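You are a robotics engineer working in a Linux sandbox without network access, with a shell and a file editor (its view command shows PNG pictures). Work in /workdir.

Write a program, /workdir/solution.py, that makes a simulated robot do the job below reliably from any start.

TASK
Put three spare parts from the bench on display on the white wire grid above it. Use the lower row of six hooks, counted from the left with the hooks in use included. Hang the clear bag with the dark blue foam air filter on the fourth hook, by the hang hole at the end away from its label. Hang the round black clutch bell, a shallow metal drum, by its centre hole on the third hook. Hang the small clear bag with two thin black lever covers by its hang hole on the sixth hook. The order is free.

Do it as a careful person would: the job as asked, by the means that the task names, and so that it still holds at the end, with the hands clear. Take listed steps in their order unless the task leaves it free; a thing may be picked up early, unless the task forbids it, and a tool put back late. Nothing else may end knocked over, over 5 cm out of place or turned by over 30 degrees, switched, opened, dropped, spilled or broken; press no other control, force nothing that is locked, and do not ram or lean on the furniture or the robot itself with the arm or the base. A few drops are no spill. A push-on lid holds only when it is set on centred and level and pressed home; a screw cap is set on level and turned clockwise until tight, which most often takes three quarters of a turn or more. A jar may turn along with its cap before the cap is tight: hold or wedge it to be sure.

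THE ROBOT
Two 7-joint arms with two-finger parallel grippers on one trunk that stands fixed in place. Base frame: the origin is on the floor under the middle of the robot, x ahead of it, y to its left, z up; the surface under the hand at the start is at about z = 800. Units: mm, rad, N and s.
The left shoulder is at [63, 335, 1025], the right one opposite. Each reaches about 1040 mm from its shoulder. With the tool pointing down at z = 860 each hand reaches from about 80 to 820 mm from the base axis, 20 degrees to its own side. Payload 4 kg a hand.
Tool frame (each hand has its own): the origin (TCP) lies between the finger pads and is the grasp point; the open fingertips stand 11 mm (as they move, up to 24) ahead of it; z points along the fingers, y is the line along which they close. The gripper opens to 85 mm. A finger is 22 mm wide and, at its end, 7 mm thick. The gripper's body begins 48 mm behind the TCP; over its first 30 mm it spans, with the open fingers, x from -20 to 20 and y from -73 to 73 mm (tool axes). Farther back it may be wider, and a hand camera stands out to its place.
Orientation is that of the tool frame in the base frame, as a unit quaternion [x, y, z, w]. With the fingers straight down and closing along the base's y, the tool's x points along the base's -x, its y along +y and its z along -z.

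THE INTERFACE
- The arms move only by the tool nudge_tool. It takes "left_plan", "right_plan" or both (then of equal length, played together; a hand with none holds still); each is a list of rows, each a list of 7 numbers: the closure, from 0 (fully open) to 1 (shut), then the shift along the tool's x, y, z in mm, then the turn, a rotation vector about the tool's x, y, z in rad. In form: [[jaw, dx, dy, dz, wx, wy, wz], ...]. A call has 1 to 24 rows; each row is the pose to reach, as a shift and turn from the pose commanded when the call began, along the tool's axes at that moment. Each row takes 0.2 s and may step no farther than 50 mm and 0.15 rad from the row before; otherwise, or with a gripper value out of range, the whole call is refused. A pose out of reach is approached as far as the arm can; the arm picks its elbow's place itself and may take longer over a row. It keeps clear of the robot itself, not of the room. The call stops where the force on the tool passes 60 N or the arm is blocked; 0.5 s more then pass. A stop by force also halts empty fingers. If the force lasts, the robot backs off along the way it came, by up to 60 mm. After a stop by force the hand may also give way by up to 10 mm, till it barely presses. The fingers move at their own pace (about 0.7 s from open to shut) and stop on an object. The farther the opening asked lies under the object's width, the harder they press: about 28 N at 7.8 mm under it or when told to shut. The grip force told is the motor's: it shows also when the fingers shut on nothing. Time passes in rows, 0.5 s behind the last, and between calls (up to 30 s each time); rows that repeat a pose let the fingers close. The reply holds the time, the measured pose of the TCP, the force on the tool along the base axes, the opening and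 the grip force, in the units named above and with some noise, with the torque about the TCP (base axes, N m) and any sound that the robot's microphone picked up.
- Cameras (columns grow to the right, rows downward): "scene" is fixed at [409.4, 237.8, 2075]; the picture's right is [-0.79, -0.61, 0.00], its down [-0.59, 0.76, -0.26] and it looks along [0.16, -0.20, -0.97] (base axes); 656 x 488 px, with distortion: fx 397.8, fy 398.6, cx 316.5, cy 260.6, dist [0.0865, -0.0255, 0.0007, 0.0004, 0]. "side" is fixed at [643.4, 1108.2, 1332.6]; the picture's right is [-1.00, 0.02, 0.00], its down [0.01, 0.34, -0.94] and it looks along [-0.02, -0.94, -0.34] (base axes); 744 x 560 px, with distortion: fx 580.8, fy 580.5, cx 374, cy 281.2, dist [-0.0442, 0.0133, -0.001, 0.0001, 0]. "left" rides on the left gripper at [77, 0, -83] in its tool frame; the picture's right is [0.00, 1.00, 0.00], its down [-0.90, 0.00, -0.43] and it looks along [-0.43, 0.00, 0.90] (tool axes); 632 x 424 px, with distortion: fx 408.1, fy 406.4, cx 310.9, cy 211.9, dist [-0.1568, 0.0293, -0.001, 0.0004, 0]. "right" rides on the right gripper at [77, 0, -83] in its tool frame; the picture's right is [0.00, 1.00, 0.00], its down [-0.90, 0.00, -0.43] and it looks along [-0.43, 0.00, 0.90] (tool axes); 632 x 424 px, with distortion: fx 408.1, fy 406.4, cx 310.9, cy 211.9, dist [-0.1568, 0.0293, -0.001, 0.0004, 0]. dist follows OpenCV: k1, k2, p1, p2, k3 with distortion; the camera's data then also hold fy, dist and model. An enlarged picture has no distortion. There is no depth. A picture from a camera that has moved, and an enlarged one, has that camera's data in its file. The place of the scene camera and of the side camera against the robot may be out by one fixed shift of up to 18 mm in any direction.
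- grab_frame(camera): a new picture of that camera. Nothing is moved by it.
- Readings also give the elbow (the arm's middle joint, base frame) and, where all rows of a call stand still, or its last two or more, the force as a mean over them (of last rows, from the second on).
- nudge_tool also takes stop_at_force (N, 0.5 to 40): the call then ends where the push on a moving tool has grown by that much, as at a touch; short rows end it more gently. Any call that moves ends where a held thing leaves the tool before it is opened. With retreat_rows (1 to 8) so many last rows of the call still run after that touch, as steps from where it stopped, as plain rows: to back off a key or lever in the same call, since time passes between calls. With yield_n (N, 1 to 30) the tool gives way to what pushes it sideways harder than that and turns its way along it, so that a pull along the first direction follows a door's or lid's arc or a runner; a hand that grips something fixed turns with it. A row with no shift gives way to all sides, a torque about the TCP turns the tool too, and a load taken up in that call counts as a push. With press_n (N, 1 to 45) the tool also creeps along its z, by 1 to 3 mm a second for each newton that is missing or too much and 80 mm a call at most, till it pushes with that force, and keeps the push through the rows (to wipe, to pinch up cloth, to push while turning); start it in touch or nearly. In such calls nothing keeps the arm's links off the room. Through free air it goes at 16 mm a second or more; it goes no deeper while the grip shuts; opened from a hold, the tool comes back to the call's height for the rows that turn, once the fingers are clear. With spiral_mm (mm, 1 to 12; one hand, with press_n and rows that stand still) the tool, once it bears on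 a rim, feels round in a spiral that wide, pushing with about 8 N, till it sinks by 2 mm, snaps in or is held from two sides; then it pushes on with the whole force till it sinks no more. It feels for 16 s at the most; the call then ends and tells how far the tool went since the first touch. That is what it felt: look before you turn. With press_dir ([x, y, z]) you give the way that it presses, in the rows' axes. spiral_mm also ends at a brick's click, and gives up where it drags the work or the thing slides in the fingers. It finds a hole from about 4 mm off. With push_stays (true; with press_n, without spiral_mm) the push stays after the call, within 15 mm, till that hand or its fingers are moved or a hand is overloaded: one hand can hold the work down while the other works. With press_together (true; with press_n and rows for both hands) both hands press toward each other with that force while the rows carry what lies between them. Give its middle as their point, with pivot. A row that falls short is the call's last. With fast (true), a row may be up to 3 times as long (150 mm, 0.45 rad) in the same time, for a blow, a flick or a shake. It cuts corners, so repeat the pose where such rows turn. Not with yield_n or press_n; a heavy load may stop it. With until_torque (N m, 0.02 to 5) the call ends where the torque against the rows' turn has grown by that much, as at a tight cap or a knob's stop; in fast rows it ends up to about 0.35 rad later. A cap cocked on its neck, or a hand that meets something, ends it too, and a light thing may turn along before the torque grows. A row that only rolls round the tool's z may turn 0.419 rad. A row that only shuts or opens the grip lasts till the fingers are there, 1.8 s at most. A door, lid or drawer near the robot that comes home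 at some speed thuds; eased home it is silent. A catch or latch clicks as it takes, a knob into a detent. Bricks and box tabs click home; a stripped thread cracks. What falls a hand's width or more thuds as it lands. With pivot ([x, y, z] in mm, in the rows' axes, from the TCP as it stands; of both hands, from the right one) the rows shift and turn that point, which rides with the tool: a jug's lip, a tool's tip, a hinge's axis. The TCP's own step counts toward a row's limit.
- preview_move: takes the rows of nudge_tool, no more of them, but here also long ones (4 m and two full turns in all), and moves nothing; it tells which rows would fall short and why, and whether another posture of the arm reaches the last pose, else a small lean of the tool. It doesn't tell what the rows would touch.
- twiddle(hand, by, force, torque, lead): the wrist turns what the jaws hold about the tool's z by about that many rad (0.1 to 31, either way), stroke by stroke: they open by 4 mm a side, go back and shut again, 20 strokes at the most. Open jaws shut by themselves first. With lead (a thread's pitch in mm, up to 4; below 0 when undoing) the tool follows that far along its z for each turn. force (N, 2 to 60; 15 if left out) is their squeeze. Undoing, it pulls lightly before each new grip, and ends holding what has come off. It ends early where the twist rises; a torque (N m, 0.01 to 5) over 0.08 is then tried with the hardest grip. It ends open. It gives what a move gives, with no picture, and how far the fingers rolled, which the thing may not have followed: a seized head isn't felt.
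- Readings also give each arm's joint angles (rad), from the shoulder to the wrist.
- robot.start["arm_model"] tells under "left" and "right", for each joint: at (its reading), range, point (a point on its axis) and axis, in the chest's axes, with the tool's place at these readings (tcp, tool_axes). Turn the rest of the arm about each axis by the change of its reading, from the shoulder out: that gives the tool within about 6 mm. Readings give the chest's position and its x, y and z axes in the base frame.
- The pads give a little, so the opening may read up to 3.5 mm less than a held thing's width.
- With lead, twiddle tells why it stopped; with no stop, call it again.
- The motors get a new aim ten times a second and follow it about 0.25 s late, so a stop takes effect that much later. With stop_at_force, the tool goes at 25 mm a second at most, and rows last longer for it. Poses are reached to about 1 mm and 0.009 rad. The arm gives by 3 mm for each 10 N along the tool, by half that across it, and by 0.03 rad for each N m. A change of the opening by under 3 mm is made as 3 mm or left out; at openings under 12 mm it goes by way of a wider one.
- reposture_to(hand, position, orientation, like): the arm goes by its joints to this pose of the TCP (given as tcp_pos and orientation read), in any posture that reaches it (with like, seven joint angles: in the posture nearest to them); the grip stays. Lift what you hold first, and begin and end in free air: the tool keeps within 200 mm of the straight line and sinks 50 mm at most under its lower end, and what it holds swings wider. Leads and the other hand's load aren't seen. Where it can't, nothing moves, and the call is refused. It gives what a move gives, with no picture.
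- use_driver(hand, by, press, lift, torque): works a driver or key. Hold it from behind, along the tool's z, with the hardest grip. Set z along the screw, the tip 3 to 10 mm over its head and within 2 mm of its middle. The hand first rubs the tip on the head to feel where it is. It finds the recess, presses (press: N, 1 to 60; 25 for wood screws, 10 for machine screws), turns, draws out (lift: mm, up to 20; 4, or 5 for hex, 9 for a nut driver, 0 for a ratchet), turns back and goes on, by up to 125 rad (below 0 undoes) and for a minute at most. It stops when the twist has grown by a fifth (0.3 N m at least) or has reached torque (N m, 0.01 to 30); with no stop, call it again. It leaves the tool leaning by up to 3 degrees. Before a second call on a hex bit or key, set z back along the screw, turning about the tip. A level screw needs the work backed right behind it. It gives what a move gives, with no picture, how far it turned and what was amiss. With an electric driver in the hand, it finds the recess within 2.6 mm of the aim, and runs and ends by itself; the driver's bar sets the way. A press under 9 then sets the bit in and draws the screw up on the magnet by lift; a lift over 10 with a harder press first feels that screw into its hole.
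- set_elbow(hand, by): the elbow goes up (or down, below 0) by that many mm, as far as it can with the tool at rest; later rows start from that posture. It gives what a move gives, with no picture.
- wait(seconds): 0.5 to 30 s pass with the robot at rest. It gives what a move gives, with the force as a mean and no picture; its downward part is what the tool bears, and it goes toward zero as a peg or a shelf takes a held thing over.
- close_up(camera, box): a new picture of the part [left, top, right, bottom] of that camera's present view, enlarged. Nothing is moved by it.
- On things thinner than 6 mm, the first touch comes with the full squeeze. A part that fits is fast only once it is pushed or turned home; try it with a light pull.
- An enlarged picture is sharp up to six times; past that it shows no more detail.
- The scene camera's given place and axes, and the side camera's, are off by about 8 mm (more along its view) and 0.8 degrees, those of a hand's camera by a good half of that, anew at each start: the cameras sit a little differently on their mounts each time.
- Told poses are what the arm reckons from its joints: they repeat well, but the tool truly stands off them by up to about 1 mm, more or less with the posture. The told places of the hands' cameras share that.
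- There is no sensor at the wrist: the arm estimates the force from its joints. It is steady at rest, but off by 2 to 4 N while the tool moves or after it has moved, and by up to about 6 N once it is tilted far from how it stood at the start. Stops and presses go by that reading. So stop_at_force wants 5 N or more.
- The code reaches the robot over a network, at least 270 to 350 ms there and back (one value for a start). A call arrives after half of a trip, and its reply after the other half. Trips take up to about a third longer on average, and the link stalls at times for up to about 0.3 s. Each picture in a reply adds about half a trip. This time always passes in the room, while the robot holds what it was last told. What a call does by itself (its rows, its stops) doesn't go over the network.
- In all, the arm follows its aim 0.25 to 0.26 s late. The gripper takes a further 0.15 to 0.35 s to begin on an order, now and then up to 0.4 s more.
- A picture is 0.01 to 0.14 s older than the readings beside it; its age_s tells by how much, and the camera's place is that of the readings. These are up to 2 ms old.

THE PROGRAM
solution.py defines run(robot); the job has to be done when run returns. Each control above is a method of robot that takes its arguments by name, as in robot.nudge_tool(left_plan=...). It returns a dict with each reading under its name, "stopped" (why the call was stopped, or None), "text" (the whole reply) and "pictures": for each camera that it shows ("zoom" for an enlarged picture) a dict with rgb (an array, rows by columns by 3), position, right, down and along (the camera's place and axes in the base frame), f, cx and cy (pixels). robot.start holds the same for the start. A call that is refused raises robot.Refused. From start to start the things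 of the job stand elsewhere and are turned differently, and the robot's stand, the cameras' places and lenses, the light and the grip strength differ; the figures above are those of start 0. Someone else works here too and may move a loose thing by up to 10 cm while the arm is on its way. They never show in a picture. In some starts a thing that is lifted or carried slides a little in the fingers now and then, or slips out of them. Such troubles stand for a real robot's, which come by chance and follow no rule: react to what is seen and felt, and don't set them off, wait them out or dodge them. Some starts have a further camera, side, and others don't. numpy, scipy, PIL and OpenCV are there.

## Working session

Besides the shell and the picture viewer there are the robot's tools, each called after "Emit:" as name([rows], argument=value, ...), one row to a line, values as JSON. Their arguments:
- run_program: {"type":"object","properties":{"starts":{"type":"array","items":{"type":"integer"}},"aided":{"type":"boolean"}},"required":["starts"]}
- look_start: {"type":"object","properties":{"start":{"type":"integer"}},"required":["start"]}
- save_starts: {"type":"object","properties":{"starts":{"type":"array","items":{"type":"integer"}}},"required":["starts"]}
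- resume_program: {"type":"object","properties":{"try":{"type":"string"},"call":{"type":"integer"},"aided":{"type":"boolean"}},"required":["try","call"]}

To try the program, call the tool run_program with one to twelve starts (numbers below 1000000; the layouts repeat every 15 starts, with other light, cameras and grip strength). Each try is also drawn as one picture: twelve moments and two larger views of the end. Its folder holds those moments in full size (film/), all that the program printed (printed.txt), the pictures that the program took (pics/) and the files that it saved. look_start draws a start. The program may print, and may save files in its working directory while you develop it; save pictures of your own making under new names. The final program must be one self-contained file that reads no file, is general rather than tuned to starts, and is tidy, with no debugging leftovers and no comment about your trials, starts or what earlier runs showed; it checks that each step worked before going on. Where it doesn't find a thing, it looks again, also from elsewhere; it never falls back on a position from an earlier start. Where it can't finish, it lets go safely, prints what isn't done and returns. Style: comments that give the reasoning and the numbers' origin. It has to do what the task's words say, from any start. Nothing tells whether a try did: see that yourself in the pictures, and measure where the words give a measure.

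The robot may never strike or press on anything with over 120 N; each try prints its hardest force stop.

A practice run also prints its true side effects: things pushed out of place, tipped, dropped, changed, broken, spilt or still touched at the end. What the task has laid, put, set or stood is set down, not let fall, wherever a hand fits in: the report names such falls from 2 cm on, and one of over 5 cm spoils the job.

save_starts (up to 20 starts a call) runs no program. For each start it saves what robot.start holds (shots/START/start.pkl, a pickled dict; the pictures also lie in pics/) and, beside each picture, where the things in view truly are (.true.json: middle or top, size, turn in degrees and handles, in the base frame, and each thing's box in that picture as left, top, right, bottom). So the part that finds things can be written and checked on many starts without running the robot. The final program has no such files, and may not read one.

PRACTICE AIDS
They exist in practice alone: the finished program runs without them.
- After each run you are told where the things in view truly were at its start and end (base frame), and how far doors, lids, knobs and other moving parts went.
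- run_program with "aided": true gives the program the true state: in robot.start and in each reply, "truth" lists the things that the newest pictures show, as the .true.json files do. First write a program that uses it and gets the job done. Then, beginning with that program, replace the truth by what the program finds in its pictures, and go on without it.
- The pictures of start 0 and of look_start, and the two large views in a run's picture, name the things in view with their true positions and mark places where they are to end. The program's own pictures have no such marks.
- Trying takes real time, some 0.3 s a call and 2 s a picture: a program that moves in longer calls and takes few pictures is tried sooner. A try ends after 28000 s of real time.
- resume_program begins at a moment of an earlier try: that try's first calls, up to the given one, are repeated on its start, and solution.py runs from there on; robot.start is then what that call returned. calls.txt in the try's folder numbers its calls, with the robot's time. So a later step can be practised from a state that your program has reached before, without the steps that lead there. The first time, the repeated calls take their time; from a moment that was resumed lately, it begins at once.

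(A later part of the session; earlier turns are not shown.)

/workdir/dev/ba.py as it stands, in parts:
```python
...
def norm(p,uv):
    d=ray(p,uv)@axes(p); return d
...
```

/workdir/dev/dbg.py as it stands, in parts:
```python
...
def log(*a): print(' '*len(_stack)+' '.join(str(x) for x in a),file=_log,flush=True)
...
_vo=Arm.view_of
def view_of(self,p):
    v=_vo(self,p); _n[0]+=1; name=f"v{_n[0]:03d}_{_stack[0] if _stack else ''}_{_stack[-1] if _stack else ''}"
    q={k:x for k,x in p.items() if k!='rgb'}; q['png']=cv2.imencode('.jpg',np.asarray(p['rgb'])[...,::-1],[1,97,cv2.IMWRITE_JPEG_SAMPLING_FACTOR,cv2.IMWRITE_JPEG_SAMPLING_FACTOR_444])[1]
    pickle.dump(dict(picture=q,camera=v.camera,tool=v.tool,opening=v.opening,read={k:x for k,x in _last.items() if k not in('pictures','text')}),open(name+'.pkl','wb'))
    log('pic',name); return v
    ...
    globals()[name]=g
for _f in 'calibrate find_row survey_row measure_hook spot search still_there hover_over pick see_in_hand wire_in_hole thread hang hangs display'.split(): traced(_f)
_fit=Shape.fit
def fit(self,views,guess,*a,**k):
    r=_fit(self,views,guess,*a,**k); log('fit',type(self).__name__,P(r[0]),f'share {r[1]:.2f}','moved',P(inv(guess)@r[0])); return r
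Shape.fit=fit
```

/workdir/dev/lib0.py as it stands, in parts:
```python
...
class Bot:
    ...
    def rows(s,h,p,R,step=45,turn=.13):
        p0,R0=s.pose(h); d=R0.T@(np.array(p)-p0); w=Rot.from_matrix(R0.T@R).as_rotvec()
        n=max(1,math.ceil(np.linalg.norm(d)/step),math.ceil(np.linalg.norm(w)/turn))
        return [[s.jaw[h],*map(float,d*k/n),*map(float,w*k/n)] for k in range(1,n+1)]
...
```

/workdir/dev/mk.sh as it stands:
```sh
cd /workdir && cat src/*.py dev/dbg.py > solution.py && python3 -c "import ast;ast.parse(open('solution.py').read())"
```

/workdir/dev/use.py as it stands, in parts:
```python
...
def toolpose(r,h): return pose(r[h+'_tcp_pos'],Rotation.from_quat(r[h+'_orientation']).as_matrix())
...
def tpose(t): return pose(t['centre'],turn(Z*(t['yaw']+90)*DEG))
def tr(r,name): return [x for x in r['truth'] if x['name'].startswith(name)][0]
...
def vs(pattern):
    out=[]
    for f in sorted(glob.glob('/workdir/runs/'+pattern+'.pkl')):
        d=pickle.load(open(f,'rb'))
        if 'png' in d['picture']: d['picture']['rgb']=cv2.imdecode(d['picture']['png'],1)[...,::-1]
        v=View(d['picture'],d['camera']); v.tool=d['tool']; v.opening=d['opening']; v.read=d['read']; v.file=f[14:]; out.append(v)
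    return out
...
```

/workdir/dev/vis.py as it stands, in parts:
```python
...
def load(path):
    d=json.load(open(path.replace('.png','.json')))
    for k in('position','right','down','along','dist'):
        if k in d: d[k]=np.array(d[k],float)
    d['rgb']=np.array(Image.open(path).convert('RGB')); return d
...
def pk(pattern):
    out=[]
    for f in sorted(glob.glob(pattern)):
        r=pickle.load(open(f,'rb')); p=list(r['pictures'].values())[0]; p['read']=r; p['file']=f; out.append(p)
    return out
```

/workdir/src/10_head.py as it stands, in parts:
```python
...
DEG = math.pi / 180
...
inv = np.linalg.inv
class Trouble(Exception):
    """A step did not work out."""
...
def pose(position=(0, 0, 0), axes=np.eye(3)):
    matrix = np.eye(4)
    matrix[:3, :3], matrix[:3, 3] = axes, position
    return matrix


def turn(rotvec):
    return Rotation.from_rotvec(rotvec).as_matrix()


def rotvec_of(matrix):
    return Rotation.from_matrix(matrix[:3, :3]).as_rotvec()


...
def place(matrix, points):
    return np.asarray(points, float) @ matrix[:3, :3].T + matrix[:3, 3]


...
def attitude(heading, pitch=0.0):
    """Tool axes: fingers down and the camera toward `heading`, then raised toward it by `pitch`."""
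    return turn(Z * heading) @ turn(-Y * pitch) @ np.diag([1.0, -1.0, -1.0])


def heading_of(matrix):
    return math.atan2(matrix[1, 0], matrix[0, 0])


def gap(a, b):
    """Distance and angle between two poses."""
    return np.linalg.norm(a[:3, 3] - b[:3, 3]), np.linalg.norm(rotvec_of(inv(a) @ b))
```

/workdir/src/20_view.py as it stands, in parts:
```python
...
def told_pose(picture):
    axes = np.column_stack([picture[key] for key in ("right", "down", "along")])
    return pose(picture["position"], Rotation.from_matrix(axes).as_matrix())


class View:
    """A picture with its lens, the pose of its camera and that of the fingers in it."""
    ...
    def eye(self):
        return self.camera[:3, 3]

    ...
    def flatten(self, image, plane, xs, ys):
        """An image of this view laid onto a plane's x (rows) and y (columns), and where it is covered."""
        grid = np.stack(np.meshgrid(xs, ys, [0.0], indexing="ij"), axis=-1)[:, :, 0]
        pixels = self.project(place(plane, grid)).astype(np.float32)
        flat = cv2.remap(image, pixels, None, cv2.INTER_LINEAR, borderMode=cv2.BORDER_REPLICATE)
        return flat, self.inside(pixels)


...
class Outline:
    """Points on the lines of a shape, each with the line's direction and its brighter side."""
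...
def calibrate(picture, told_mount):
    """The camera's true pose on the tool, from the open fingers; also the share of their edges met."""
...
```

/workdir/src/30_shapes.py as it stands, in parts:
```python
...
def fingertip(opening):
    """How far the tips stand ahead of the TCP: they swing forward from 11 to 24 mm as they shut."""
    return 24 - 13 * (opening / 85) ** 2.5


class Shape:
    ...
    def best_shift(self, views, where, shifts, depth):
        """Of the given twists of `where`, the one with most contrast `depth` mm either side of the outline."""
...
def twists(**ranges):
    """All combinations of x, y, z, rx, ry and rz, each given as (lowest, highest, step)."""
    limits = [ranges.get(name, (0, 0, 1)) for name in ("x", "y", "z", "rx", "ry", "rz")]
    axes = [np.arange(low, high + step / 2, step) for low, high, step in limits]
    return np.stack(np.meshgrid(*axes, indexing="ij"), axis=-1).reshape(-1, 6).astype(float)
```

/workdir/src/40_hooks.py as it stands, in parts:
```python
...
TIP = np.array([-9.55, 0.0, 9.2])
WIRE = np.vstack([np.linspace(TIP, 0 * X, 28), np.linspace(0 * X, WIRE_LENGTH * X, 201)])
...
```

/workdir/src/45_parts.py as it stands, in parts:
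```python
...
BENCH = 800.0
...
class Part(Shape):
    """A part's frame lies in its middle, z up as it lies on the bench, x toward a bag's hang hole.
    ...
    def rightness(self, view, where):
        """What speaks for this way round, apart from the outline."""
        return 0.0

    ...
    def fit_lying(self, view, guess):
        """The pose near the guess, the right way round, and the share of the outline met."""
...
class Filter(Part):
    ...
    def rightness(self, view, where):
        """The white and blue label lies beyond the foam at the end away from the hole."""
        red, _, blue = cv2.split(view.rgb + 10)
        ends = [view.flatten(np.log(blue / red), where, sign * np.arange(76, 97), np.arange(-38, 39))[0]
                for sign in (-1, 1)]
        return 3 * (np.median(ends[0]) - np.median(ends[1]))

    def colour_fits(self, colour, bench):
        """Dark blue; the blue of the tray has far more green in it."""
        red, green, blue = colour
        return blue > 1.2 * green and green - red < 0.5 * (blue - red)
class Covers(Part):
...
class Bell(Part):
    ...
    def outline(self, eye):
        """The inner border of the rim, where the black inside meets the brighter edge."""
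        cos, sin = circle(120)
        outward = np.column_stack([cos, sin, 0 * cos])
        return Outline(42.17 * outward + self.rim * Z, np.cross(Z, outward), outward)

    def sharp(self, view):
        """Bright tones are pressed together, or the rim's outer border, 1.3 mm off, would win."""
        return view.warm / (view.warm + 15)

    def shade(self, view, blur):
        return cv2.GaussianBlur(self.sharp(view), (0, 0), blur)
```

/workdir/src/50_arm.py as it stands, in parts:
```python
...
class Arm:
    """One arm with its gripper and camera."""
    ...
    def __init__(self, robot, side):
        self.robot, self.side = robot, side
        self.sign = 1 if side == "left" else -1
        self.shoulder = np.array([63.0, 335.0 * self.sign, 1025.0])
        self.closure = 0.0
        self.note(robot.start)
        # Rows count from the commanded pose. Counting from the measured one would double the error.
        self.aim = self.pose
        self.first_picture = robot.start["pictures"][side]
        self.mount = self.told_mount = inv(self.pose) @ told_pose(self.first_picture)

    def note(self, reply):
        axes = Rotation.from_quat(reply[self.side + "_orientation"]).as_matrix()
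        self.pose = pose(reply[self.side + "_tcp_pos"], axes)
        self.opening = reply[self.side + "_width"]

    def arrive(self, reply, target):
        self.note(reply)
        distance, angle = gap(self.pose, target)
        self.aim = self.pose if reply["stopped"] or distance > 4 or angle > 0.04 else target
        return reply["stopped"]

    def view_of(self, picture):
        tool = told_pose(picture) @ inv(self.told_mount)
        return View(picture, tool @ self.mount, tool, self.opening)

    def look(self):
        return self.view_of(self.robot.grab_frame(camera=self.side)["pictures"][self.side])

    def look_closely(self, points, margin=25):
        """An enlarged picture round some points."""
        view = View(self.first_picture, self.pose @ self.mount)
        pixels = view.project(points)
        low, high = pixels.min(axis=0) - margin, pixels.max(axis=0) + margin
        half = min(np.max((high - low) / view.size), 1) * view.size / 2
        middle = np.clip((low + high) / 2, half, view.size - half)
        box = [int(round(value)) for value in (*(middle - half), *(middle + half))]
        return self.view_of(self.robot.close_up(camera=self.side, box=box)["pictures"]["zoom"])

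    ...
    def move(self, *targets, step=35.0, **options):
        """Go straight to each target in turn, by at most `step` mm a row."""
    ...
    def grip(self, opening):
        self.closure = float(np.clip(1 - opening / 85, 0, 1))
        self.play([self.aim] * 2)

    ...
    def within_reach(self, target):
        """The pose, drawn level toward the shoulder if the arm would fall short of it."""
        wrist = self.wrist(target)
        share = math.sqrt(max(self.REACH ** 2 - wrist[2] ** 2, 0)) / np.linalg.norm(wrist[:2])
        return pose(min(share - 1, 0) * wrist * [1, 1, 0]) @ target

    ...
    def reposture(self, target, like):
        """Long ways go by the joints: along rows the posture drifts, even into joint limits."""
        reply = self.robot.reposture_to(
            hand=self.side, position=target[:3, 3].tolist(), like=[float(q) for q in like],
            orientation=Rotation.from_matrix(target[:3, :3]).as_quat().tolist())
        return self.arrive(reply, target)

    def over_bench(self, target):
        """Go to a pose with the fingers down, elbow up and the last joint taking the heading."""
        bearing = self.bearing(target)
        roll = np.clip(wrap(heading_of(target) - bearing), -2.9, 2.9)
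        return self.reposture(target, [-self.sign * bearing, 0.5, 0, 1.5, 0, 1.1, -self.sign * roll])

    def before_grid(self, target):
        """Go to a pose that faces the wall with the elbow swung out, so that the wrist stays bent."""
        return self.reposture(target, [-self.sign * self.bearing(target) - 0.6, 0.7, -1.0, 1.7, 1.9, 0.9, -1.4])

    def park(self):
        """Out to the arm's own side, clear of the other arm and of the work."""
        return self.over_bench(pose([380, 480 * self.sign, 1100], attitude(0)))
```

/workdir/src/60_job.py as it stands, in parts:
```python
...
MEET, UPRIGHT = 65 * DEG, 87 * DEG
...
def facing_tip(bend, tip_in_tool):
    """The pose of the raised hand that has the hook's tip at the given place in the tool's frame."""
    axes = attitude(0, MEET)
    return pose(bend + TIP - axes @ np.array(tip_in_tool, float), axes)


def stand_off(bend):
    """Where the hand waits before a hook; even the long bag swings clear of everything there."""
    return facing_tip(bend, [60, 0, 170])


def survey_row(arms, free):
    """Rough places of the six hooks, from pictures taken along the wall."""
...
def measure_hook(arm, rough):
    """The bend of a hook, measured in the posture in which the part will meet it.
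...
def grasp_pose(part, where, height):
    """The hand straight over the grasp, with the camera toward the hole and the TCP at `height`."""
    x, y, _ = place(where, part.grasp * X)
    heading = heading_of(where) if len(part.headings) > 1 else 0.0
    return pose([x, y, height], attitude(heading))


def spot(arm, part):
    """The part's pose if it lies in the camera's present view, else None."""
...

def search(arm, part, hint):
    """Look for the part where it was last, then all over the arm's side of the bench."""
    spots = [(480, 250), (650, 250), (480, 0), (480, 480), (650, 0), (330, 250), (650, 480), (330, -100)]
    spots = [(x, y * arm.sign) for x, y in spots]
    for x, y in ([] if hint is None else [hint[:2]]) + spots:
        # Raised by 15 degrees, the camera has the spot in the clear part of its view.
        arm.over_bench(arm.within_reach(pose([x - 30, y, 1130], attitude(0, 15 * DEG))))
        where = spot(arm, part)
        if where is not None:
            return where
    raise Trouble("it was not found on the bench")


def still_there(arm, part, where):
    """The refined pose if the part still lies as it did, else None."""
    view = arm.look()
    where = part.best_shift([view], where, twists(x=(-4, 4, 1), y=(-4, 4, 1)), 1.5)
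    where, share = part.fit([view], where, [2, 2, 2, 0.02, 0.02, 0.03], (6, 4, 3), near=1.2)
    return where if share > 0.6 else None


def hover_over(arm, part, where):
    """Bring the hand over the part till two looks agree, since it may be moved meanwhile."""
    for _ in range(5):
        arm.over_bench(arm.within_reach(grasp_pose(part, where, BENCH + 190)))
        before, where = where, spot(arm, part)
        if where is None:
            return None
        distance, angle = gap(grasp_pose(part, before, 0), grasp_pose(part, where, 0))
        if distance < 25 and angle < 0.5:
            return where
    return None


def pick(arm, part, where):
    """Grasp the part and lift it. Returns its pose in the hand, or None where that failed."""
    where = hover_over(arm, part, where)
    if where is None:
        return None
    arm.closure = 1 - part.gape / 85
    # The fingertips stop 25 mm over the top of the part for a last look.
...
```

```bash
cd /workdir && cat > /tmp/a.py <<'E'
exec(open('/workdir/dev/use.py').read())
for v in vs('010_start6/v0[127-9]*'):
    h='right' if 'Covers' in v.file or v.file.split('/')[1][:4] in('v006','v007','v008','v009','v010') else 'left'
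    t=toolpose(v.read,h); d=inv(t)@v.tool
    print(v.file[11:45].ljust(36),'shift(base)',v.tool[:3,3]-t[:3,3],'rot(tool) deg',rotvec_of(d)/DEG, 'age',v.picture.get('age_s'))
E
python3 /tmp/a.py
```

```text
v010_survey_row_survey_row.pkl       shift(base) [1.72 0.89 1.03] rot(tool) deg [-0.05  0.02 -0.08] age 0.116
v011_Filter_measure_hook.pkl         shift(base) [-0.    0.52 -0.07] rot(tool) deg [ 0.04 -0.05 -0.12] age 0.091
v012_Filter_measure_hook.pkl         shift(base) [-0.46  0.07 -0.16] rot(tool) deg [ 0.05 -0.03 -0.09] age 0.118
v013_Filter_measure_hook.pkl         shift(base) [ 0.12 -0.12  0.04] rot(tool) deg [-0.06 -0.04 -0.13] age 0.11
v014_Filter_measure_hook.pkl         shift(base) [-0.59 -0.77  1.33] rot(tool) deg [-0.07  0.02 -0.15] age 0.118
v015_Filter_measure_hook.pkl         shift(base) [-0.24 -0.1  -0.55] rot(tool) deg [-0.21 -0.12 -0.09] age 0.102
v016_Filter_measure_hook.pkl         shift(base) [ 0.02  0.3  -1.07] rot(tool) deg [ 0.01 -0.14 -0.1 ] age 0.116
v017_Filter_spot.pkl                 shift(base) [-0.24 -0.26  0.13] rot(tool) deg [-0.11 -0.08 -0.06] age 0.095
v018_Filter_spot.pkl                 shift(base) [-0.15 -0.27  0.03] rot(tool) deg [-0.12 -0.09 -0.06] age 0.106
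v019_Filter_spot.pkl                 shift(base) [-0.23 -0.06  0.15] rot(tool) deg [-0.04 -0.   -0.07] age 0.116
v020_Filter_spot.pkl                 shift(base) [-0.24 -0.05  0.04] rot(tool) deg [-0.04  0.01 -0.07] age 0.12
v021_Filter_spot.pkl                 shift(base) [-0.09  0.11  0.39] rot(tool) deg [-0.01 -0.06 -0.05] age 0.116
v022_Filter_spot.pkl                 shift(base) [-0.08  0.11  0.48] rot(tool) deg [-0.01 -0.06 -0.05] age 0.099
v023_Filter_still_there.pkl          shift(base) [ 0.18 -0.15 -0.19] rot(tool) deg [-0.04 -0.08 -0.07] age 0.102
v024_Filter_still_there.pkl          shift(base) [-0.23  0.08  0.22] rot(tool) deg [-0.02 -0.09 -0.06] age 0.097
v025_Filter_see_in_hand.pkl          shift(base) [-0.01  0.32  0.38] rot(tool) deg [-0.08 -0.11 -0.15] age 0.102
v026_Filter_see_in_hand.pkl          shift(base) [-0.22  0.1   0.2 ] rot(tool) deg [-0.03 -0.05 -0.11] age 0.106
v027_Filter_see_in_hand.pkl          shift(base) [-0.15  0.08  0.09] rot(tool) deg [-0.03 -0.06 -0.13] age 0.092
v028_Filter_hangs.pkl                shift(base) [-0.39 -0.21  0.21] rot(tool) deg [-0.06 -0.03 -0.06] age 0.101
v029_Bell_measure_hook.pkl           shift(base) [0.07 0.98 0.01] rot(tool) deg [ 0.19 -0.07 -0.09] age 0.099
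v070_Bell_spot.pkl                   shift(base) [ 0.18 -0.24 -0.04] rot(tool) deg [ 0.03 -0.13 -0.06] age 0.12
v071_Bell_spot.pkl                   shift(base) [ 0.24 -0.22 -0.22] rot(tool) deg [ 0.04 -0.15 -0.06] age 0.102
v072_Bell_spot.pkl                   shift(base) [ 0.1  -0.13  0.3 ] rot(tool) deg [-0.04 -0.19 -0.02] age 0.115
v073_Bell_spot.pkl                   shift(base) [ 0.16 -0.14  0.22] rot(tool) deg [-0.05 -0.21 -0.03] age 0.12
v074_Bell_spot.pkl                   shift(base) [-0.02  0.37  0.53] rot(tool) deg [-0.03 -0.06 -0.01] age 0.101
v075_Bell_spot.pkl                   shift(base) [0.   0.38 0.7 ] rot(tool) deg [-0.04 -0.04  0.  ] age 0.093
v076_Bell_still_there.pkl            shift(base) [0.11 0.35 0.28] rot(tool) deg [-0.1  -0.02  0.03] age 0.104
v077_Covers_measure_hook.pkl         shift(base) [1.13 1.52 0.67] rot(tool) deg [ 0.03  0.03 -0.08] age 0.114
v078_Covers_measure_hook.pkl         shift(base) [1.35 0.82 0.68] rot(tool) deg [-0.13  0.04 -0.05] age 0.095
v079_Covers_measure_hook.pkl         shift(base) [1.67 0.82 1.39] rot(tool) deg [-0.07 -0.04 -0.14] age 0.114
v080_Covers_measure_hook.pkl         shift(base) [1.4  0.73 1.2 ] rot(tool) deg [-0.11 -0.03 -0.06] age 0.106
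v081_Covers_measure_hook.pkl         shift(base) [1.27 1.01 1.09] rot(tool) deg [-0.1  -0.04 -0.07] age 0.111
v082_Covers_measure_hook.pkl         shift(base) [1.9  1.79 1.5 ] rot(tool) deg [ 0.02 -0.03 -0.09] age 0.116
v083_Covers_spot.pkl                 shift(base) [1.52 1.18 0.7 ] rot(tool) deg [-0.08  0.02 -0.02] age 0.109
v084_Covers_spot.pkl                 shift(base) [1.6  1.19 0.61] rot(tool) deg [-0.08  0.01 -0.01] age 0.12
v085_Covers_spot.pkl                 shift(base) [-0.13  0.22 -0.02] rot(tool) deg [-0.04  0.02 -0.12] age 0.099
v086_Covers_spot.pkl                 shift(base) [-0.13  0.32  0.08] rot(tool) deg [-0.04  0.02 -0.12] age 0.11
v087_Covers_still_there.pkl          shift(base) [-0.16  0.2   0.36] rot(tool) deg [-0.04 -0.11 -0.03] age 0.093
v088_Covers_still_there.pkl          shift(base) [-0.32  0.18 -0.01] rot(tool) deg [-0.04 -0.03 -0.01] age 0.114
v089_Covers_see_in_hand.pkl          shift(base) [1.17 1.14 0.65] rot(tool) deg [-0.03 -0.1  -0.15] age 0.099
v090_Covers_see_in_hand.pkl          shift(base) [1.41 0.83 0.97] rot(tool) deg [-0.02 -0.07 -0.16] age 0.116
v091_Covers_see_in_hand.pkl          shift(base) [1.35 0.92 0.98] rot(tool) deg [-0.   -0.08 -0.09] age 0.115
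v092_Covers_see_in_hand.pkl          shift(base) [1.49 1.14 1.23] rot(tool) deg [-0.01 -0.02  0.02] age 0.105
v093_Covers_see_in_hand.pkl          shift(base) [1.84 0.96 1.3 ] rot(tool) deg [-0.07 -0.07 -0.13] age 0.104
v094_Covers_see_in_hand.pkl          shift(base) [1.16 1.   0.69] rot(tool) deg [-0.04 -0.05 -0.04] age 0.107
v095_Covers_see_in_hand.pkl          shift(base) [1.41 1.33 1.32] rot(tool) deg [ 0.02 -0.06 -0.14] age 0.091
v096_Covers_see_in_hand.pkl          shift(base) [1.34 1.11 0.87] rot(tool) deg [-0.04  0.02 -0.14] age 0.113
v097_Covers_see_in_hand.pkl          shift(base) [1.24 0.89 1.07] rot(tool) deg [-0.1  -0.01 -0.12] age 0.106
v098_Covers_see_in_hand.pkl          shift(base) [1.66 1.14 0.95] rot(tool) deg [-0.09  0.01 -0.1 ] age 0.117
v099_Covers_see_in_hand.pkl          shift(base) [1.42 0.86 1.32] rot(tool) deg [-0.08  0.11 -0.03] age 0.103
```

```bash
cd /workdir && cat > /tmp/a.py <<'E'
exec(open('/workdir/dev/use.py').read())
for run in ['006_start0','006_start3','006_start6','006_start8','005_start0','004_start0']:
  allp=pk(f'runs/{run}/x*.pkl')
  for h in('left','right'):
    ps=[p for p in allp if h+'_tcp_pos' in p['read'] and np.linalg.norm(p['position']-p['read'][h+'_tcp_pos'])<135]
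    if len(ps)<4: continue
    T=[toolpose(p['read'],h) for p in ps]; C=[told_pose(p) for p in ps]
    A=np.vstack([np.hstack([t[:3,:3],np.eye(3)]) for t in T]); y=np.concatenate([c[:3,3]-t[:3,3] for t,c in zip(T,C)])
    x,*_=np.linalg.lstsq(A,y,rcond=None); r=(A@x-y).reshape(-1,3)
    x0,*_=np.linalg.lstsq(A[:,:3],y,rcond=None); r0=(A[:,:3]@x0-y).reshape(-1,3)
    rr=np.array([rotvec_of(inv(inv(T[0])@C[0])@inv(t)@c) for t,c in zip(T,C)])/DEG
    print(run,h,len(ps),'mount',x[:3],'b',x[3:],'rms',r.std(0),'| no b',x0,r0.std(0),'rot sd',rr.std(0))
print(ps[0]['read']['right_orientation'],ps[0]['read']['right_tcp_pos'],ps[0]['position'],ps[0]['right'])
E
python3 /tmp/a.py
```

```text
006_start0 left 17 mount [ 76.86  -0.02 -82.9 ] b [ 0.02 -0.    0.32] rms [0.28 0.28 0.25] | no b [ 77.05  -0.02 -83.08] [0.31 0.28 0.26] rot sd [0.11 0.11 0.09]
006_start0 right 15 mount [ 76.97   0.1  -83.13] b [ 0.4  -0.76  0.37] rms [0.31 0.44 0.38] | no b [ 77.31   0.67 -83.15] [0.43 0.51 0.45] rot sd [0.07 0.1  0.07]
006_start3 left 17 mount [ 77.    -0.05 -83.09] b [-0.22 -0.01 -0.01] rms [0.29 0.3  0.28] | no b [ 76.99  -0.02 -83.19] [0.29 0.31 0.28] rot sd [0.07 0.07 0.07]
006_start3 right 15 mount [ 73.83   0.18 -76.42] b [0.24 0.57 0.08] rms [0.34 0.39 0.26] | no b [ 74.02  -0.22 -76.34] [0.36 0.46 0.3 ] rot sd [0.06 0.1  0.07]
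006_start6 left 17 mount [ 76.64  -0.18 -82.73] b [-0.18 -0.12  0.55] rms [0.38 0.33 0.47] | no b [ 76.89  -0.08 -83.15] [0.46 0.33 0.48] rot sd [0.13 0.11 0.07]
006_start6 right 15 mount [ 76.83   0.19 -83.05] b [0.56 0.71 0.39] rms [0.35 0.2  0.38] | no b [ 77.1   -0.   -83.01] [0.37 0.28 0.43] rot sd [0.11 0.08 0.06]
006_start8 left 17 mount [ 76.87   0.08 -83.26] b [ 0.2   0.06 -0.14] rms [0.24 0.37 0.35] | no b [ 76.87   0.01 -83.07] [0.24 0.37 0.36] rot sd [0.1  0.04 0.08]
006_start8 right 15 mount [ 76.87   0.15 -83.08] b [ 0.35 -0.66  0.23] rms [0.25 0.38 0.48] | no b [ 77.12   0.44 -83.03] [0.3  0.44 0.51] rot sd [0.07 0.08 0.07]Traceback (most recent call last):
  File "/tmp/a.py", line 13, in <module>
    print(ps[0]['read']['right_orientation'],ps[0]['read']['right_tcp_pos'],ps[0]['position'],ps[0]['right'])
          ~~^^^
IndexError: list index out of range
```

```bash
cd /workdir && cat > /tmp/a.py <<'E'
exec(open('/workdir/dev/use.py').read())
import re
for run in ['010_start6','009_start6']:
  last={}; rows={'l':[], 'r':[]}; side=None; prev=None
  for line in open(f'runs/{run}/log.txt'):
    m=re.match(r'\s*\. (\w) t \S+ \[(.*?)\] e \[(.*?)\]',line)
    if m: side=m[1]; aim=np.array(m[2].split(),float); e=np.array(m[3].split(),float); st='stopped' in line; new=True
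    m=re.match(r'\s*pic (\S+)',line)
    if m and new and not st:
        new=False
        d=pickle.load(open(f'runs/{run}/{m[1]}.pkl','rb'))
        t=d['tool']
        if abs(heading_of(t))<0.5: rows[side].append(np.r_[e,t[:3,3]-aim,t[:3,3]-aim-e,t[2,0]])
  for s in rows:
    for name,sel in(('grid',lambda a:a[:,9]>0.7),('bench',lambda a:a[:,9]<=0.7)):
      a=np.array(rows[s]); a=a[sel(a)]
      if len(a)>2: print(run,s,name,len(a),'read-aim',a[:,:3].mean(0),a[:,:3].std(0),'cam-aim',a[:,3:6].mean(0),a[:,3:6].std(0),'cam-read',a[:,6:9].mean(0),a[:,6:9].std(0))
E
python3 /tmp/a.py
```

```text
010_start6 l grid 21 read-aim [ 0.08 -0.21  0.14] [0.35 0.46 0.51] cam-aim [-0.1  -0.13  0.27] [0.28 0.41 0.37] cam-read [-0.18  0.08  0.13] [0.2  0.45 0.48]
010_start6 l bench 28 read-aim [-0.05 -0.06 -0.01] [0.35 0.28 0.41] cam-aim [-0.18  0.05  0.11] [0.26 0.34 0.25] cam-read [-0.13  0.11  0.11] [0.32 0.36 0.33]
010_start6 r grid 19 read-aim [ 0.09 -0.06  0.09] [0.33 0.39 0.48] cam-aim [1.58 0.97 1.2 ] [0.31 0.34 0.42] cam-read [1.49 1.03 1.11] [0.3  0.3  0.34]
010_start6 r bench 10 read-aim [ 0.1   0.14 -0.03] [0.29 0.26 0.3 ] cam-aim [1.87 1.08 0.36] [0.32 0.32 0.31] cam-read [1.77 0.94 0.39] [0.2  0.21 0.18]
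009_start6 l grid 28 read-aim [-0.02  0.03 -0.07] [0.27 0.44 0.28] cam-aim [-0.25  0.15  0.07] [0.22 0.5  0.25] cam-read [-0.22  0.13  0.15] [0.19 0.52 0.32]
009_start6 l bench 3 read-aim [ 0.27  0.07 -0.43] [0.24 0.19 0.29] cam-aim [ 0.18 -0.07 -0.38] [0.22 0.19 0.03] cam-read [-0.09 -0.14  0.06] [0.02 0.16 0.31]
009_start6 r grid 17 read-aim [-0.14 -0.09  0.12] [0.26 0.45 0.39] cam-aim [1.42 0.98 0.95] [0.19 0.28 0.27] cam-read [1.56 1.07 0.83] [0.28 0.33 0.57]
```

```bash
cd /workdir && python3 - <<'E'
import re
def sub(f,a,b):
    s=open(f).read(); assert s.count(a)==1,(f,a,s.count(a)); open(f,'w').write(s.replace(a,b))
f='src/50_arm.py'
sub(f,'''        self.mount = self.told_mount = inv(self.pose) @ told_pose(self.first_picture)
''','''        self.mount = self.told_mount = inv(self.pose) @ told_pose(self.first_picture)
        self.offsets = []
''')
sub(f,'''    def view_of(self, picture):
        tool = told_pose(picture) @ inv(self.told_mount)
        return View(picture, tool @ self.mount, tool, self.opening)

    def look(self):
        return self.view_of(self.robot.grab_frame(camera=self.side)["pictures"][self.side])
''','''    def view_of(self, reply, name):
        self.note(reply)
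        picture = reply["pictures"][name]
        tool = told_pose(picture) @ inv(self.told_mount)
        # From pose to pose the camera's told place is truer than the tool's, but it stands off by
        # up to 2 mm. That changes with the posture, so the mean since the last long move is taken out.
        self.offsets.append(self.pose[:3, 3] - tool[:3, 3])
        tool = pose(np.mean(self.offsets, axis=0)) @ tool
        return View(picture, tool @ self.mount, tool, self.opening)

    def look(self):
        return self.view_of(self.robot.grab_frame(camera=self.side), self.side)
''')
sub(f,'''self.robot.close_up(camera=self.side, box=box)["pictures"]["zoom"])''','''self.robot.close_up(camera=self.side, box=box), "zoom")''')
sub(f,'''        reply = self.robot.reposture_to(
            hand=self.side, position=target[:3, 3].tolist(), like=[float(q) for q in like],
            orientation=Rotation.from_matrix(target[:3, :3]).as_quat().tolist())
        return self.arrive(reply, target)
''','''        try:
            reply = self.robot.reposture_to(
                hand=self.side, position=target[:3, 3].tolist(), like=[float(q) for q in like],
                orientation=Rotation.from_matrix(target[:3, :3]).as_quat().tolist())
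        except self.robot.Refused:
            return self.move(target)
        self.offsets = []
        return self.arrive(reply, target)
''')
f='src/45_parts.py'
sub(f,'''        red, _, blue = cv2.split(view.rgb + 10)
        ends = [view.flatten(np.log(blue / red), where, sign * np.arange(76, 97), np.arange(-38, 39))[0]
                for sign in (-1, 1)]
        return 3 * (np.median(ends[0]) - np.median(ends[1]))
''','''        red, _, blue = cv2.split(view.rgb + 10)
        blueness = np.log(blue / red)
        ends = [view.flatten(blueness, where, sign * np.arange(76, 97), np.arange(-38, 39)) for sign in (-1, 1)]
        # An end that is out of the picture counts as midway between wood and label.
        label, hole = (np.median(flat[inside]) if inside.mean() > 0.3 else np.median(blueness) + 0.2
                       for flat, inside in ends)
        return 3 * (label - hole)
''')
sub(f,'''        return Outline(42.17 * outward + self.rim * Z, np.cross(Z, outward), outward)

    def sharp(self, view):
        """Bright tones are pressed together, or the rim's outer border, 1.3 mm off, would win."""
''','''        return Outline(42.17 * outward + self.rim * Z, np.cross(Z, outward), outward)

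    def fit_held(self, view, guess):
        return Part.fit_held(BellBeforeWall(), view, guess)


class BellBeforeWall(Bell):
    def sharp(self, view):
        """Bright tones are pressed together, or the rim's outer border, 1.3 mm off, would win."""
''')
f='dev/dbg.py'
sub(f,'''def view_of(self,p):
    v=_vo(self,p);''','''def view_of(self,r,n):
    v=_vo(self,r,n); p=v.picture;''')
E
cat > /tmp/a.py <<'E'
exec(open('/workdir/dev/use.py').read())
b=Bell()
for v in vs('010_start6/v0[345]*Bell_s*'):
    t=tr(v.read,'clutch'); g=pose(t['centre'])
    if 'spot' in v.file: w,s=b.fit_lying(v,pose([1,1,0])@g)
    else: w,s=b.fit([v],pose([1,1,0])@g,[2, 2, 2, 0.02, 0.02, 0.03], (6, 4, 3), near=1.2)
    print(v.file,w[:3,3]-t['centre'],rotvec_of(w)/DEG,round(s,2))
f=Filter()
for v in vs('010_start6/v*Filter_spot'):
    t=tr(v.read,'air'); g=tpose(t)
    red,_,blue=cv2.split(v.rgb+10); bl=np.log(blue/red)
    print(v.file,f.rightness(v,g),np.median(bl),[ (np.median(a[m]) if m.any() else None,m.mean().round(2)) for a,m in [v.flatten(bl, g, sign * np.arange(76, 97), np.arange(-38, 39)) for sign in (-1, 1)]])
E
python3 /tmp/a.py
```

```text
010_start6/v035_Bell_spot.pkl [-0.89 -2.22 -4.28] [-0.57 -0.3  -0.02] 1.0
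010_start6/v036_Bell_spot.pkl [-0.95  0.69  1.93] [-0.24  0.04 -0.  ] 1.0
010_start6/v037_Bell_spot.pkl [-0.68  0.37 -0.41] [0.   0.41 0.  ] 1.0
010_start6/v038_Bell_spot.pkl [-0.34  0.1   1.47] [-0.04 -0.13  0.  ] 1.0
010_start6/v039_Bell_still_there.pkl [-0.16  0.06  0.11] [-0.38  0.34  0.  ] 0.92
010_start6/v040_Bell_spot.pkl [-1.38 -0.18 -2.62] [-0.03 -0.55  0.  ] 1.0
010_start6/v041_Bell_spot.pkl [-1.06 -0.48  2.05] [ 0.01 -0.36  0.  ] 1.0
010_start6/v042_Bell_spot.pkl [-0.86 -0.11 -0.56] [-0.09  0.5   0.  ] 1.0
010_start6/v043_Bell_spot.pkl [-0.48 -0.23  1.33] [-0.15 -0.16 -0.  ] 1.0
010_start6/v044_Bell_still_there.pkl [-0.16 -0.07  0.49] [-0.34  0.33  0.  ] 0.9
010_start6/v045_Bell_spot.pkl [-1.17 -0.49 -2.02] [-0.05 -0.55 -0.  ] 1.0
010_start6/v046_Bell_spot.pkl [-0.91 -0.6   2.28] [-0.06 -0.46  0.  ] 1.0
010_start6/v047_Bell_spot.pkl [-0.69  0.05 -0.74] [-0.12  0.44  0.  ] 1.0
010_start6/v048_Bell_spot.pkl [-0.34 -0.02  1.23] [-0.1 -0.2 -0. ] 1.0
010_start6/v049_Bell_still_there.pkl [-0.3   0.19  0.4 ] [-0.31  0.41  0.  ] 0.87
010_start6/v050_Bell_spot.pkl [-1.05 -0.27 -2.56] [ 0.12 -0.51  0.  ] 1.0
010_start6/v051_Bell_spot.pkl [-0.81 -0.24  1.96] [ 0.06 -0.47  0.  ] 1.0
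010_start6/v052_Bell_spot.pkl [-0.67  0.01 -0.46] [-0.11  0.42  0.  ] 1.0
010_start6/v053_Bell_spot.pkl [-0.32 -0.14  1.57] [-0.04 -0.16  0.  ] 1.0
010_start6/v054_Bell_still_there.pkl [-0.24  0.13  0.14] [-0.38  0.4   0.  ] 0.88
010_start6/v055_Bell_spot.pkl [-1.12 -0.3  -2.46] [ 0.25 -0.5  -0.  ] 1.0
010_start6/v056_Bell_spot.pkl [-0.86 -0.51  2.15] [ 0.01 -0.37  0.  ] 1.0
010_start6/v057_Bell_spot.pkl [-0.88 -0.04 -0.66] [-0.09  0.5   0.  ] 1.0
010_start6/v058_Bell_spot.pkl [-0.6  -0.05  1.34] [-0.1  -0.09  0.  ] 1.0
010_start6/v059_Bell_still_there.pkl [-0.32  0.22  0.22] [-0.27  0.34  0.  ] 0.9
010_start6/v017_Filter_spot.pkl 0.5382335 -0.31585294 [(np.float32(0.063558236), np.float64(1.0)), (None, np.float64(0.0))]
010_start6/v018_Filter_spot.pkl 0.5943612 -0.3364722 [(np.float32(0.061648175), np.float64(1.0)), (None, np.float64(0.0))]
010_start6/v019_Filter_spot.pkl 1.0142899 -0.2996583 [(np.float32(0.058743082), np.float64(1.0)), (np.float32(-0.27935353), np.float64(1.0))]
010_start6/v020_Filter_spot.pkl 1.0370625 -0.30796677 [(np.float32(0.05768903), np.float64(1.0)), (np.float32(-0.28799847), np.float64(1.0))]
010_start6/v021_Filter_spot.pkl 0.94472194 -0.29673195 [(np.float32(0.05638521), np.float64(1.0)), (np.float32(-0.2585221), np.float64(1.0))]
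010_start6/v022_Filter_spot.pkl 0.95488054 -0.27443686 [(np.float32(0.054912586), np.float64(1.0)), (np.float32(-0.26338091), np.float64(1.0))]
```

```bash
cd /workdir && python3 - <<'E'
s=open('src/60_job.py').read()
head=s[:s.index('def search(arm, part, hint):')]
rest='''def search(arm, part, hint):
    """Look for the part where it was last, then all over the arm's side of the bench."""
    # A picture takes in about 300 by 600 mm; the later spots lie between the first four.
    spots = [(600, 280), (400, 280), (400, -50), (600, -50),
             (500, 480), (500, 120), (750, 280), (750, 0), (330, 120), (330, 480)]
    spots = [(x, y * arm.sign) for x, y in spots]
    for x, y in ([] if hint is None else [hint[:2]]) + spots:
        # Raised by 15 degrees, the camera has the spot in the clear part of its view.
        arm.over_bench(arm.within_reach(pose([x, y, 1130], attitude(0, 15 * DEG))))
        where = spot(arm, part)
        if where is not None:
            return where
    raise Trouble("it was not found on the bench")


def still_there(arm, part, where):
    """The refined pose, provided that the part still lies as it did."""
    view = arm.look()
    where = part.best_shift([view], where, twists(x=(-4, 4, 1), y=(-4, 4, 1)), 1.5)
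    where, share = part.fit([view], where, [2, 2, 2, 0.02, 0.02, 0.03], (6, 4, 3), near=1.2)
    if share < 0.6:
        raise Trouble("it no longer lay under the hand")
    return where


def hover_over(arm, part, where):
    """Bring the hand over the part till two looks agree, since it may be moved meanwhile."""
    for _ in range(5):
        arm.over_bench(arm.within_reach(grasp_pose(part, where, BENCH + 190)))
        before, where = where, spot(arm, part)
        if where is None:
            break
        distance, angle = gap(grasp_pose(part, before, 0), grasp_pose(part, where, 0))
        if distance < 25 and angle < 0.5:
            return where
    raise Trouble("it was no longer where it had been seen")


def check_grip(arm, part):
    if abs(arm.opening - part.width) > 4:
        raise Trouble("it was not in the fingers")


def pick(arm, part, where):
    """Grasp the part and lift it. Returns its pose in the hand."""
    arm.closure = 1 - part.gape / 85
    # The fingertips stop 25 mm over the top of the part for a last look.
    if arm.move(grasp_pose(part, where, where[2, 3] + part.rest + 25 + fingertip(part.gape))):
        raise Trouble("the hand did not get to it")
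    where = still_there(arm, part, where)
    # The grip is only as deep as the bag's seam lets it be, so the depth is felt, not reckoned.
    touch = where[2, 3] + part.floor + fingertip(part.gape)
    arm.move(grasp_pose(part, where, touch + 22), step=15)
    arm.move(grasp_pose(part, where, touch - 6), step=8, stop_at_force=6)
    if abs(arm.pose[2, 3] - touch) > 5:
        raise Trouble("the fingers did not get down beside it")
    still_there(arm, part, where)
    # The tips swing forward as they shut.
    arm.move(pose(Z * (fingertip(part.width) - fingertip(part.gape) + part.spare)) @ arm.aim)
    arm.grip(0)
    check_grip(arm, part)
    held = inv(arm.pose) @ where
    arm.move(arm.within_reach(pose(Z * 75) @ arm.aim), step=20)
    check_grip(arm, part)
    return held


def let_go(arm, part, where):
    """Free the hand after a setback. What it still holds is first set down where it came from."""
    if arm.closure == 1 and arm.opening > 5:
        if arm.pose[2, 3] > BENCH + 120:
            arm.over_bench(arm.within_reach(grasp_pose(part, where, BENCH + 150)))
        arm.move(grasp_pose(part, where, BENCH + 15), step=8, stop_at_force=6)
    arm.grip(part.gape)
    if arm.pose[2, 3] < BENCH + 150:
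        arm.move(arm.within_reach(pose(Z * (BENCH + 190 - arm.aim[2, 3])) @ arm.aim))
    arm.grip(85)


# ------------------------------------------------------------------ hanging a part up

# The hole is led this far past the bend, well onto the level wire.
DEPTH = 34.0


def see_in_hand(arm, part, held):
    """The part's present pose in the hand."""
    for _ in range(2):
        view = arm.look()
        check_grip(arm, part)
        where, share = part.fit_held(view, view.tool @ held)
        if share > 0.55:
            return inv(view.tool) @ where
    raise Trouble("it was not seen clearly in the hand")


def threaded(part, bend, depth):
    """The part's pose with its hole `depth` mm past the bend, the wire amid its bore."""
    axes = turn(-Y * np.interp(depth, [0, 22], [MEET, UPRIGHT]))
    up, _, out = (WIRE @ axes).T
    within = up[np.abs(out + depth) <= part.bore]
    height = (within.min() + within.max()) / 2 if len(within) else up[0]
    return pose(bend + axes @ ([height, 0, -depth] - part.hole), axes)


def hand_for(part, bend, held, depth):
    """The hand that has the hole on the wire at that depth. Of the part's turn only the pitch is undone."""
    target = threaded(part, bend, depth)
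    pivot = math.atan2(held[2, 0], held[0, 0])
    axes = target[:3, :3] @ attitude(0) @ turn(Y * pivot)
    return pose(place(target, part.hole) - axes @ place(held, part.hole), axes)


def wire_in_hole(part, where, bend):
    """How far the wire passes beside the hole's middle, and how far its tip has come through."""
    wire = place(inv(where), bend + WIRE) - part.hole
    return np.linalg.norm(wire, axis=1).min(), wire[0, 2] + part.bore


def line_up(arm, part, bend, held, depth):
    """Bring the hole before the tip, anew whenever the part has slid on the way."""
    for _ in range(4):
        arm.move(hand_for(part, bend, held, depth), step=15)
        before, held = held, see_in_hand(arm, part, held)
        if np.linalg.norm(place(before, part.hole) - place(held, part.hole)) < 2.5:
            break
    return held


def thread(arm, part, bend, held):
    """Lead the hole over the hook's tip as far as the bend. Returns the part's pose in the hand."""
    clear = -np.linalg.norm(TIP) - part.bore - 10
    depths = np.arange(clear + 3, 0.1, 1.5)
    arm.move(hand_for(part, bend, held, clear - 20))
    # After a miss it is aimed alike once more, as the part may have slid; then round about.
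    for up, aside in ((0, 0), (0, 0), (-2, 0), (2, 0), (0, -2), (0, 2)):
        aimed = bend + attitude(0, MEET) @ [up, aside, 0]
        held = line_up(arm, part, aimed, held, clear)
        way = [hand_for(part, aimed, held, depth) for depth in depths]
        arm.move(*way, step=4, stop_at_force=8)
        reached = np.argmin([gap(arm.pose, step)[0] for step in way])
        held = see_in_hand(arm, part, held)
        beside, through = wire_in_hole(part, arm.pose @ held, aimed)
        if beside < part.play + 1.5 and through > 6:
            return aimed, held
        arm.move(*way[reached::-1], step=4)
    raise Trouble("its hole did not go over the hook")


def hang(arm, part, bend, held):
    """Carry the part to its hook and leave it there."""
    arm.before_grid(stand_off(bend))
    bend, held = thread(arm, part, bend, see_in_hand(arm, part, held))
    way = [hand_for(part, bend, held, depth) for depth in np.arange(2, DEPTH + 1, 2)]
    # The part is set down on the wire before the fingers open.
    arm.move(*way, pose(-part.play * Z) @ way[-1], step=5, stop_at_force=12)
    arm.grip(min(part.gape + 10, 85))


def back_off(arm):
    arm.move(arm.aim @ pose(-30 * Z), step=8)


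def hangs(arm, part, bend):
    """Whether the part is seen to hang on the wire by its hole."""
    for tip in ([50, 0, 130], [20, 0, 190]):
        arm.move(facing_tip(bend, tip))
        arm.grip(85)
        view = arm.look()
        where = pose(bend + DEPTH * X - part.play * Z, turn(-Y * 90 * DEG)) @ pose(-part.hole)
        shifts = twists(x=(-4, 4, 2), y=(-8, 8, 2), z=(-30, 40, 5), rz=(-4 * DEG, 4 * DEG, 2 * DEG))
        where = part.best_shift([view], where, shifts, 2.5)
        where, share = part.fit([view], where, [3, 3, 10, 0.1, 0.1, 0.05])
        if share > 0.55 and wire_in_hole(part, where, bend)[0] < part.play + 5:
            return True
    return False


def display(arm, part, rough):
    """Get one part from the bench onto its hook."""
    bend, hint = measure_hook(arm, rough), None
    for _ in range(8):
        where = search(arm, part, hint)
        try:
            where = hover_over(arm, part, where)
            hang(arm, part, bend, pick(arm, part, where))
        except Trouble as trouble:
            print(f"{part.name}: {trouble}")
        hint = arm.pose[:3, 3]
        if np.linalg.norm(hint - bend) < 130:
            back_off(arm)
            # Even a part that slipped out may have been on the wire by then.
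            if (arm.closure < 1 or arm.opening < 5) and hangs(arm, part, bend):
                return
        let_go(arm, part, where)
    raise Trouble("it kept getting away")


def run(robot):
    arms = {side: Arm(robot, side) for side in ("left", "right")}
    parts = [Filter(), Bell(), Covers()]
    for arm in arms.values():
        arm.mount, _ = calibrate(arm.first_picture, arm.told_mount)
    arms["right"].park()
    row = survey_row(arms, [part.hook for part in parts])
    for part in parts:
        arm = arms[part.side]
        try:
            display(arm, part, row[part.hook - 1])
            print(f"{part.name} hangs on hook {part.hook}")
        except Trouble as trouble:
            print(f"not done: {part.name}: {trouble}")
        arm.park()
'''
open('src/60_job.py','w').write(head+rest)
s=open('dev/dbg.py').read()
s=s.replace("see_in_hand wire_in_hole thread hang","see_in_hand wire_in_hole thread let_go hang")
s=s.replace("r=_fit(self,views,guess,*a,**k); log('fit',type(self).__name__","r=_fit(self,views,guess,*a,**k); log('fit',type(self).__name__")
open('dev/dbg.py','w').write(s)
E
sh dev/mk.sh
```

```text
(no output)
```

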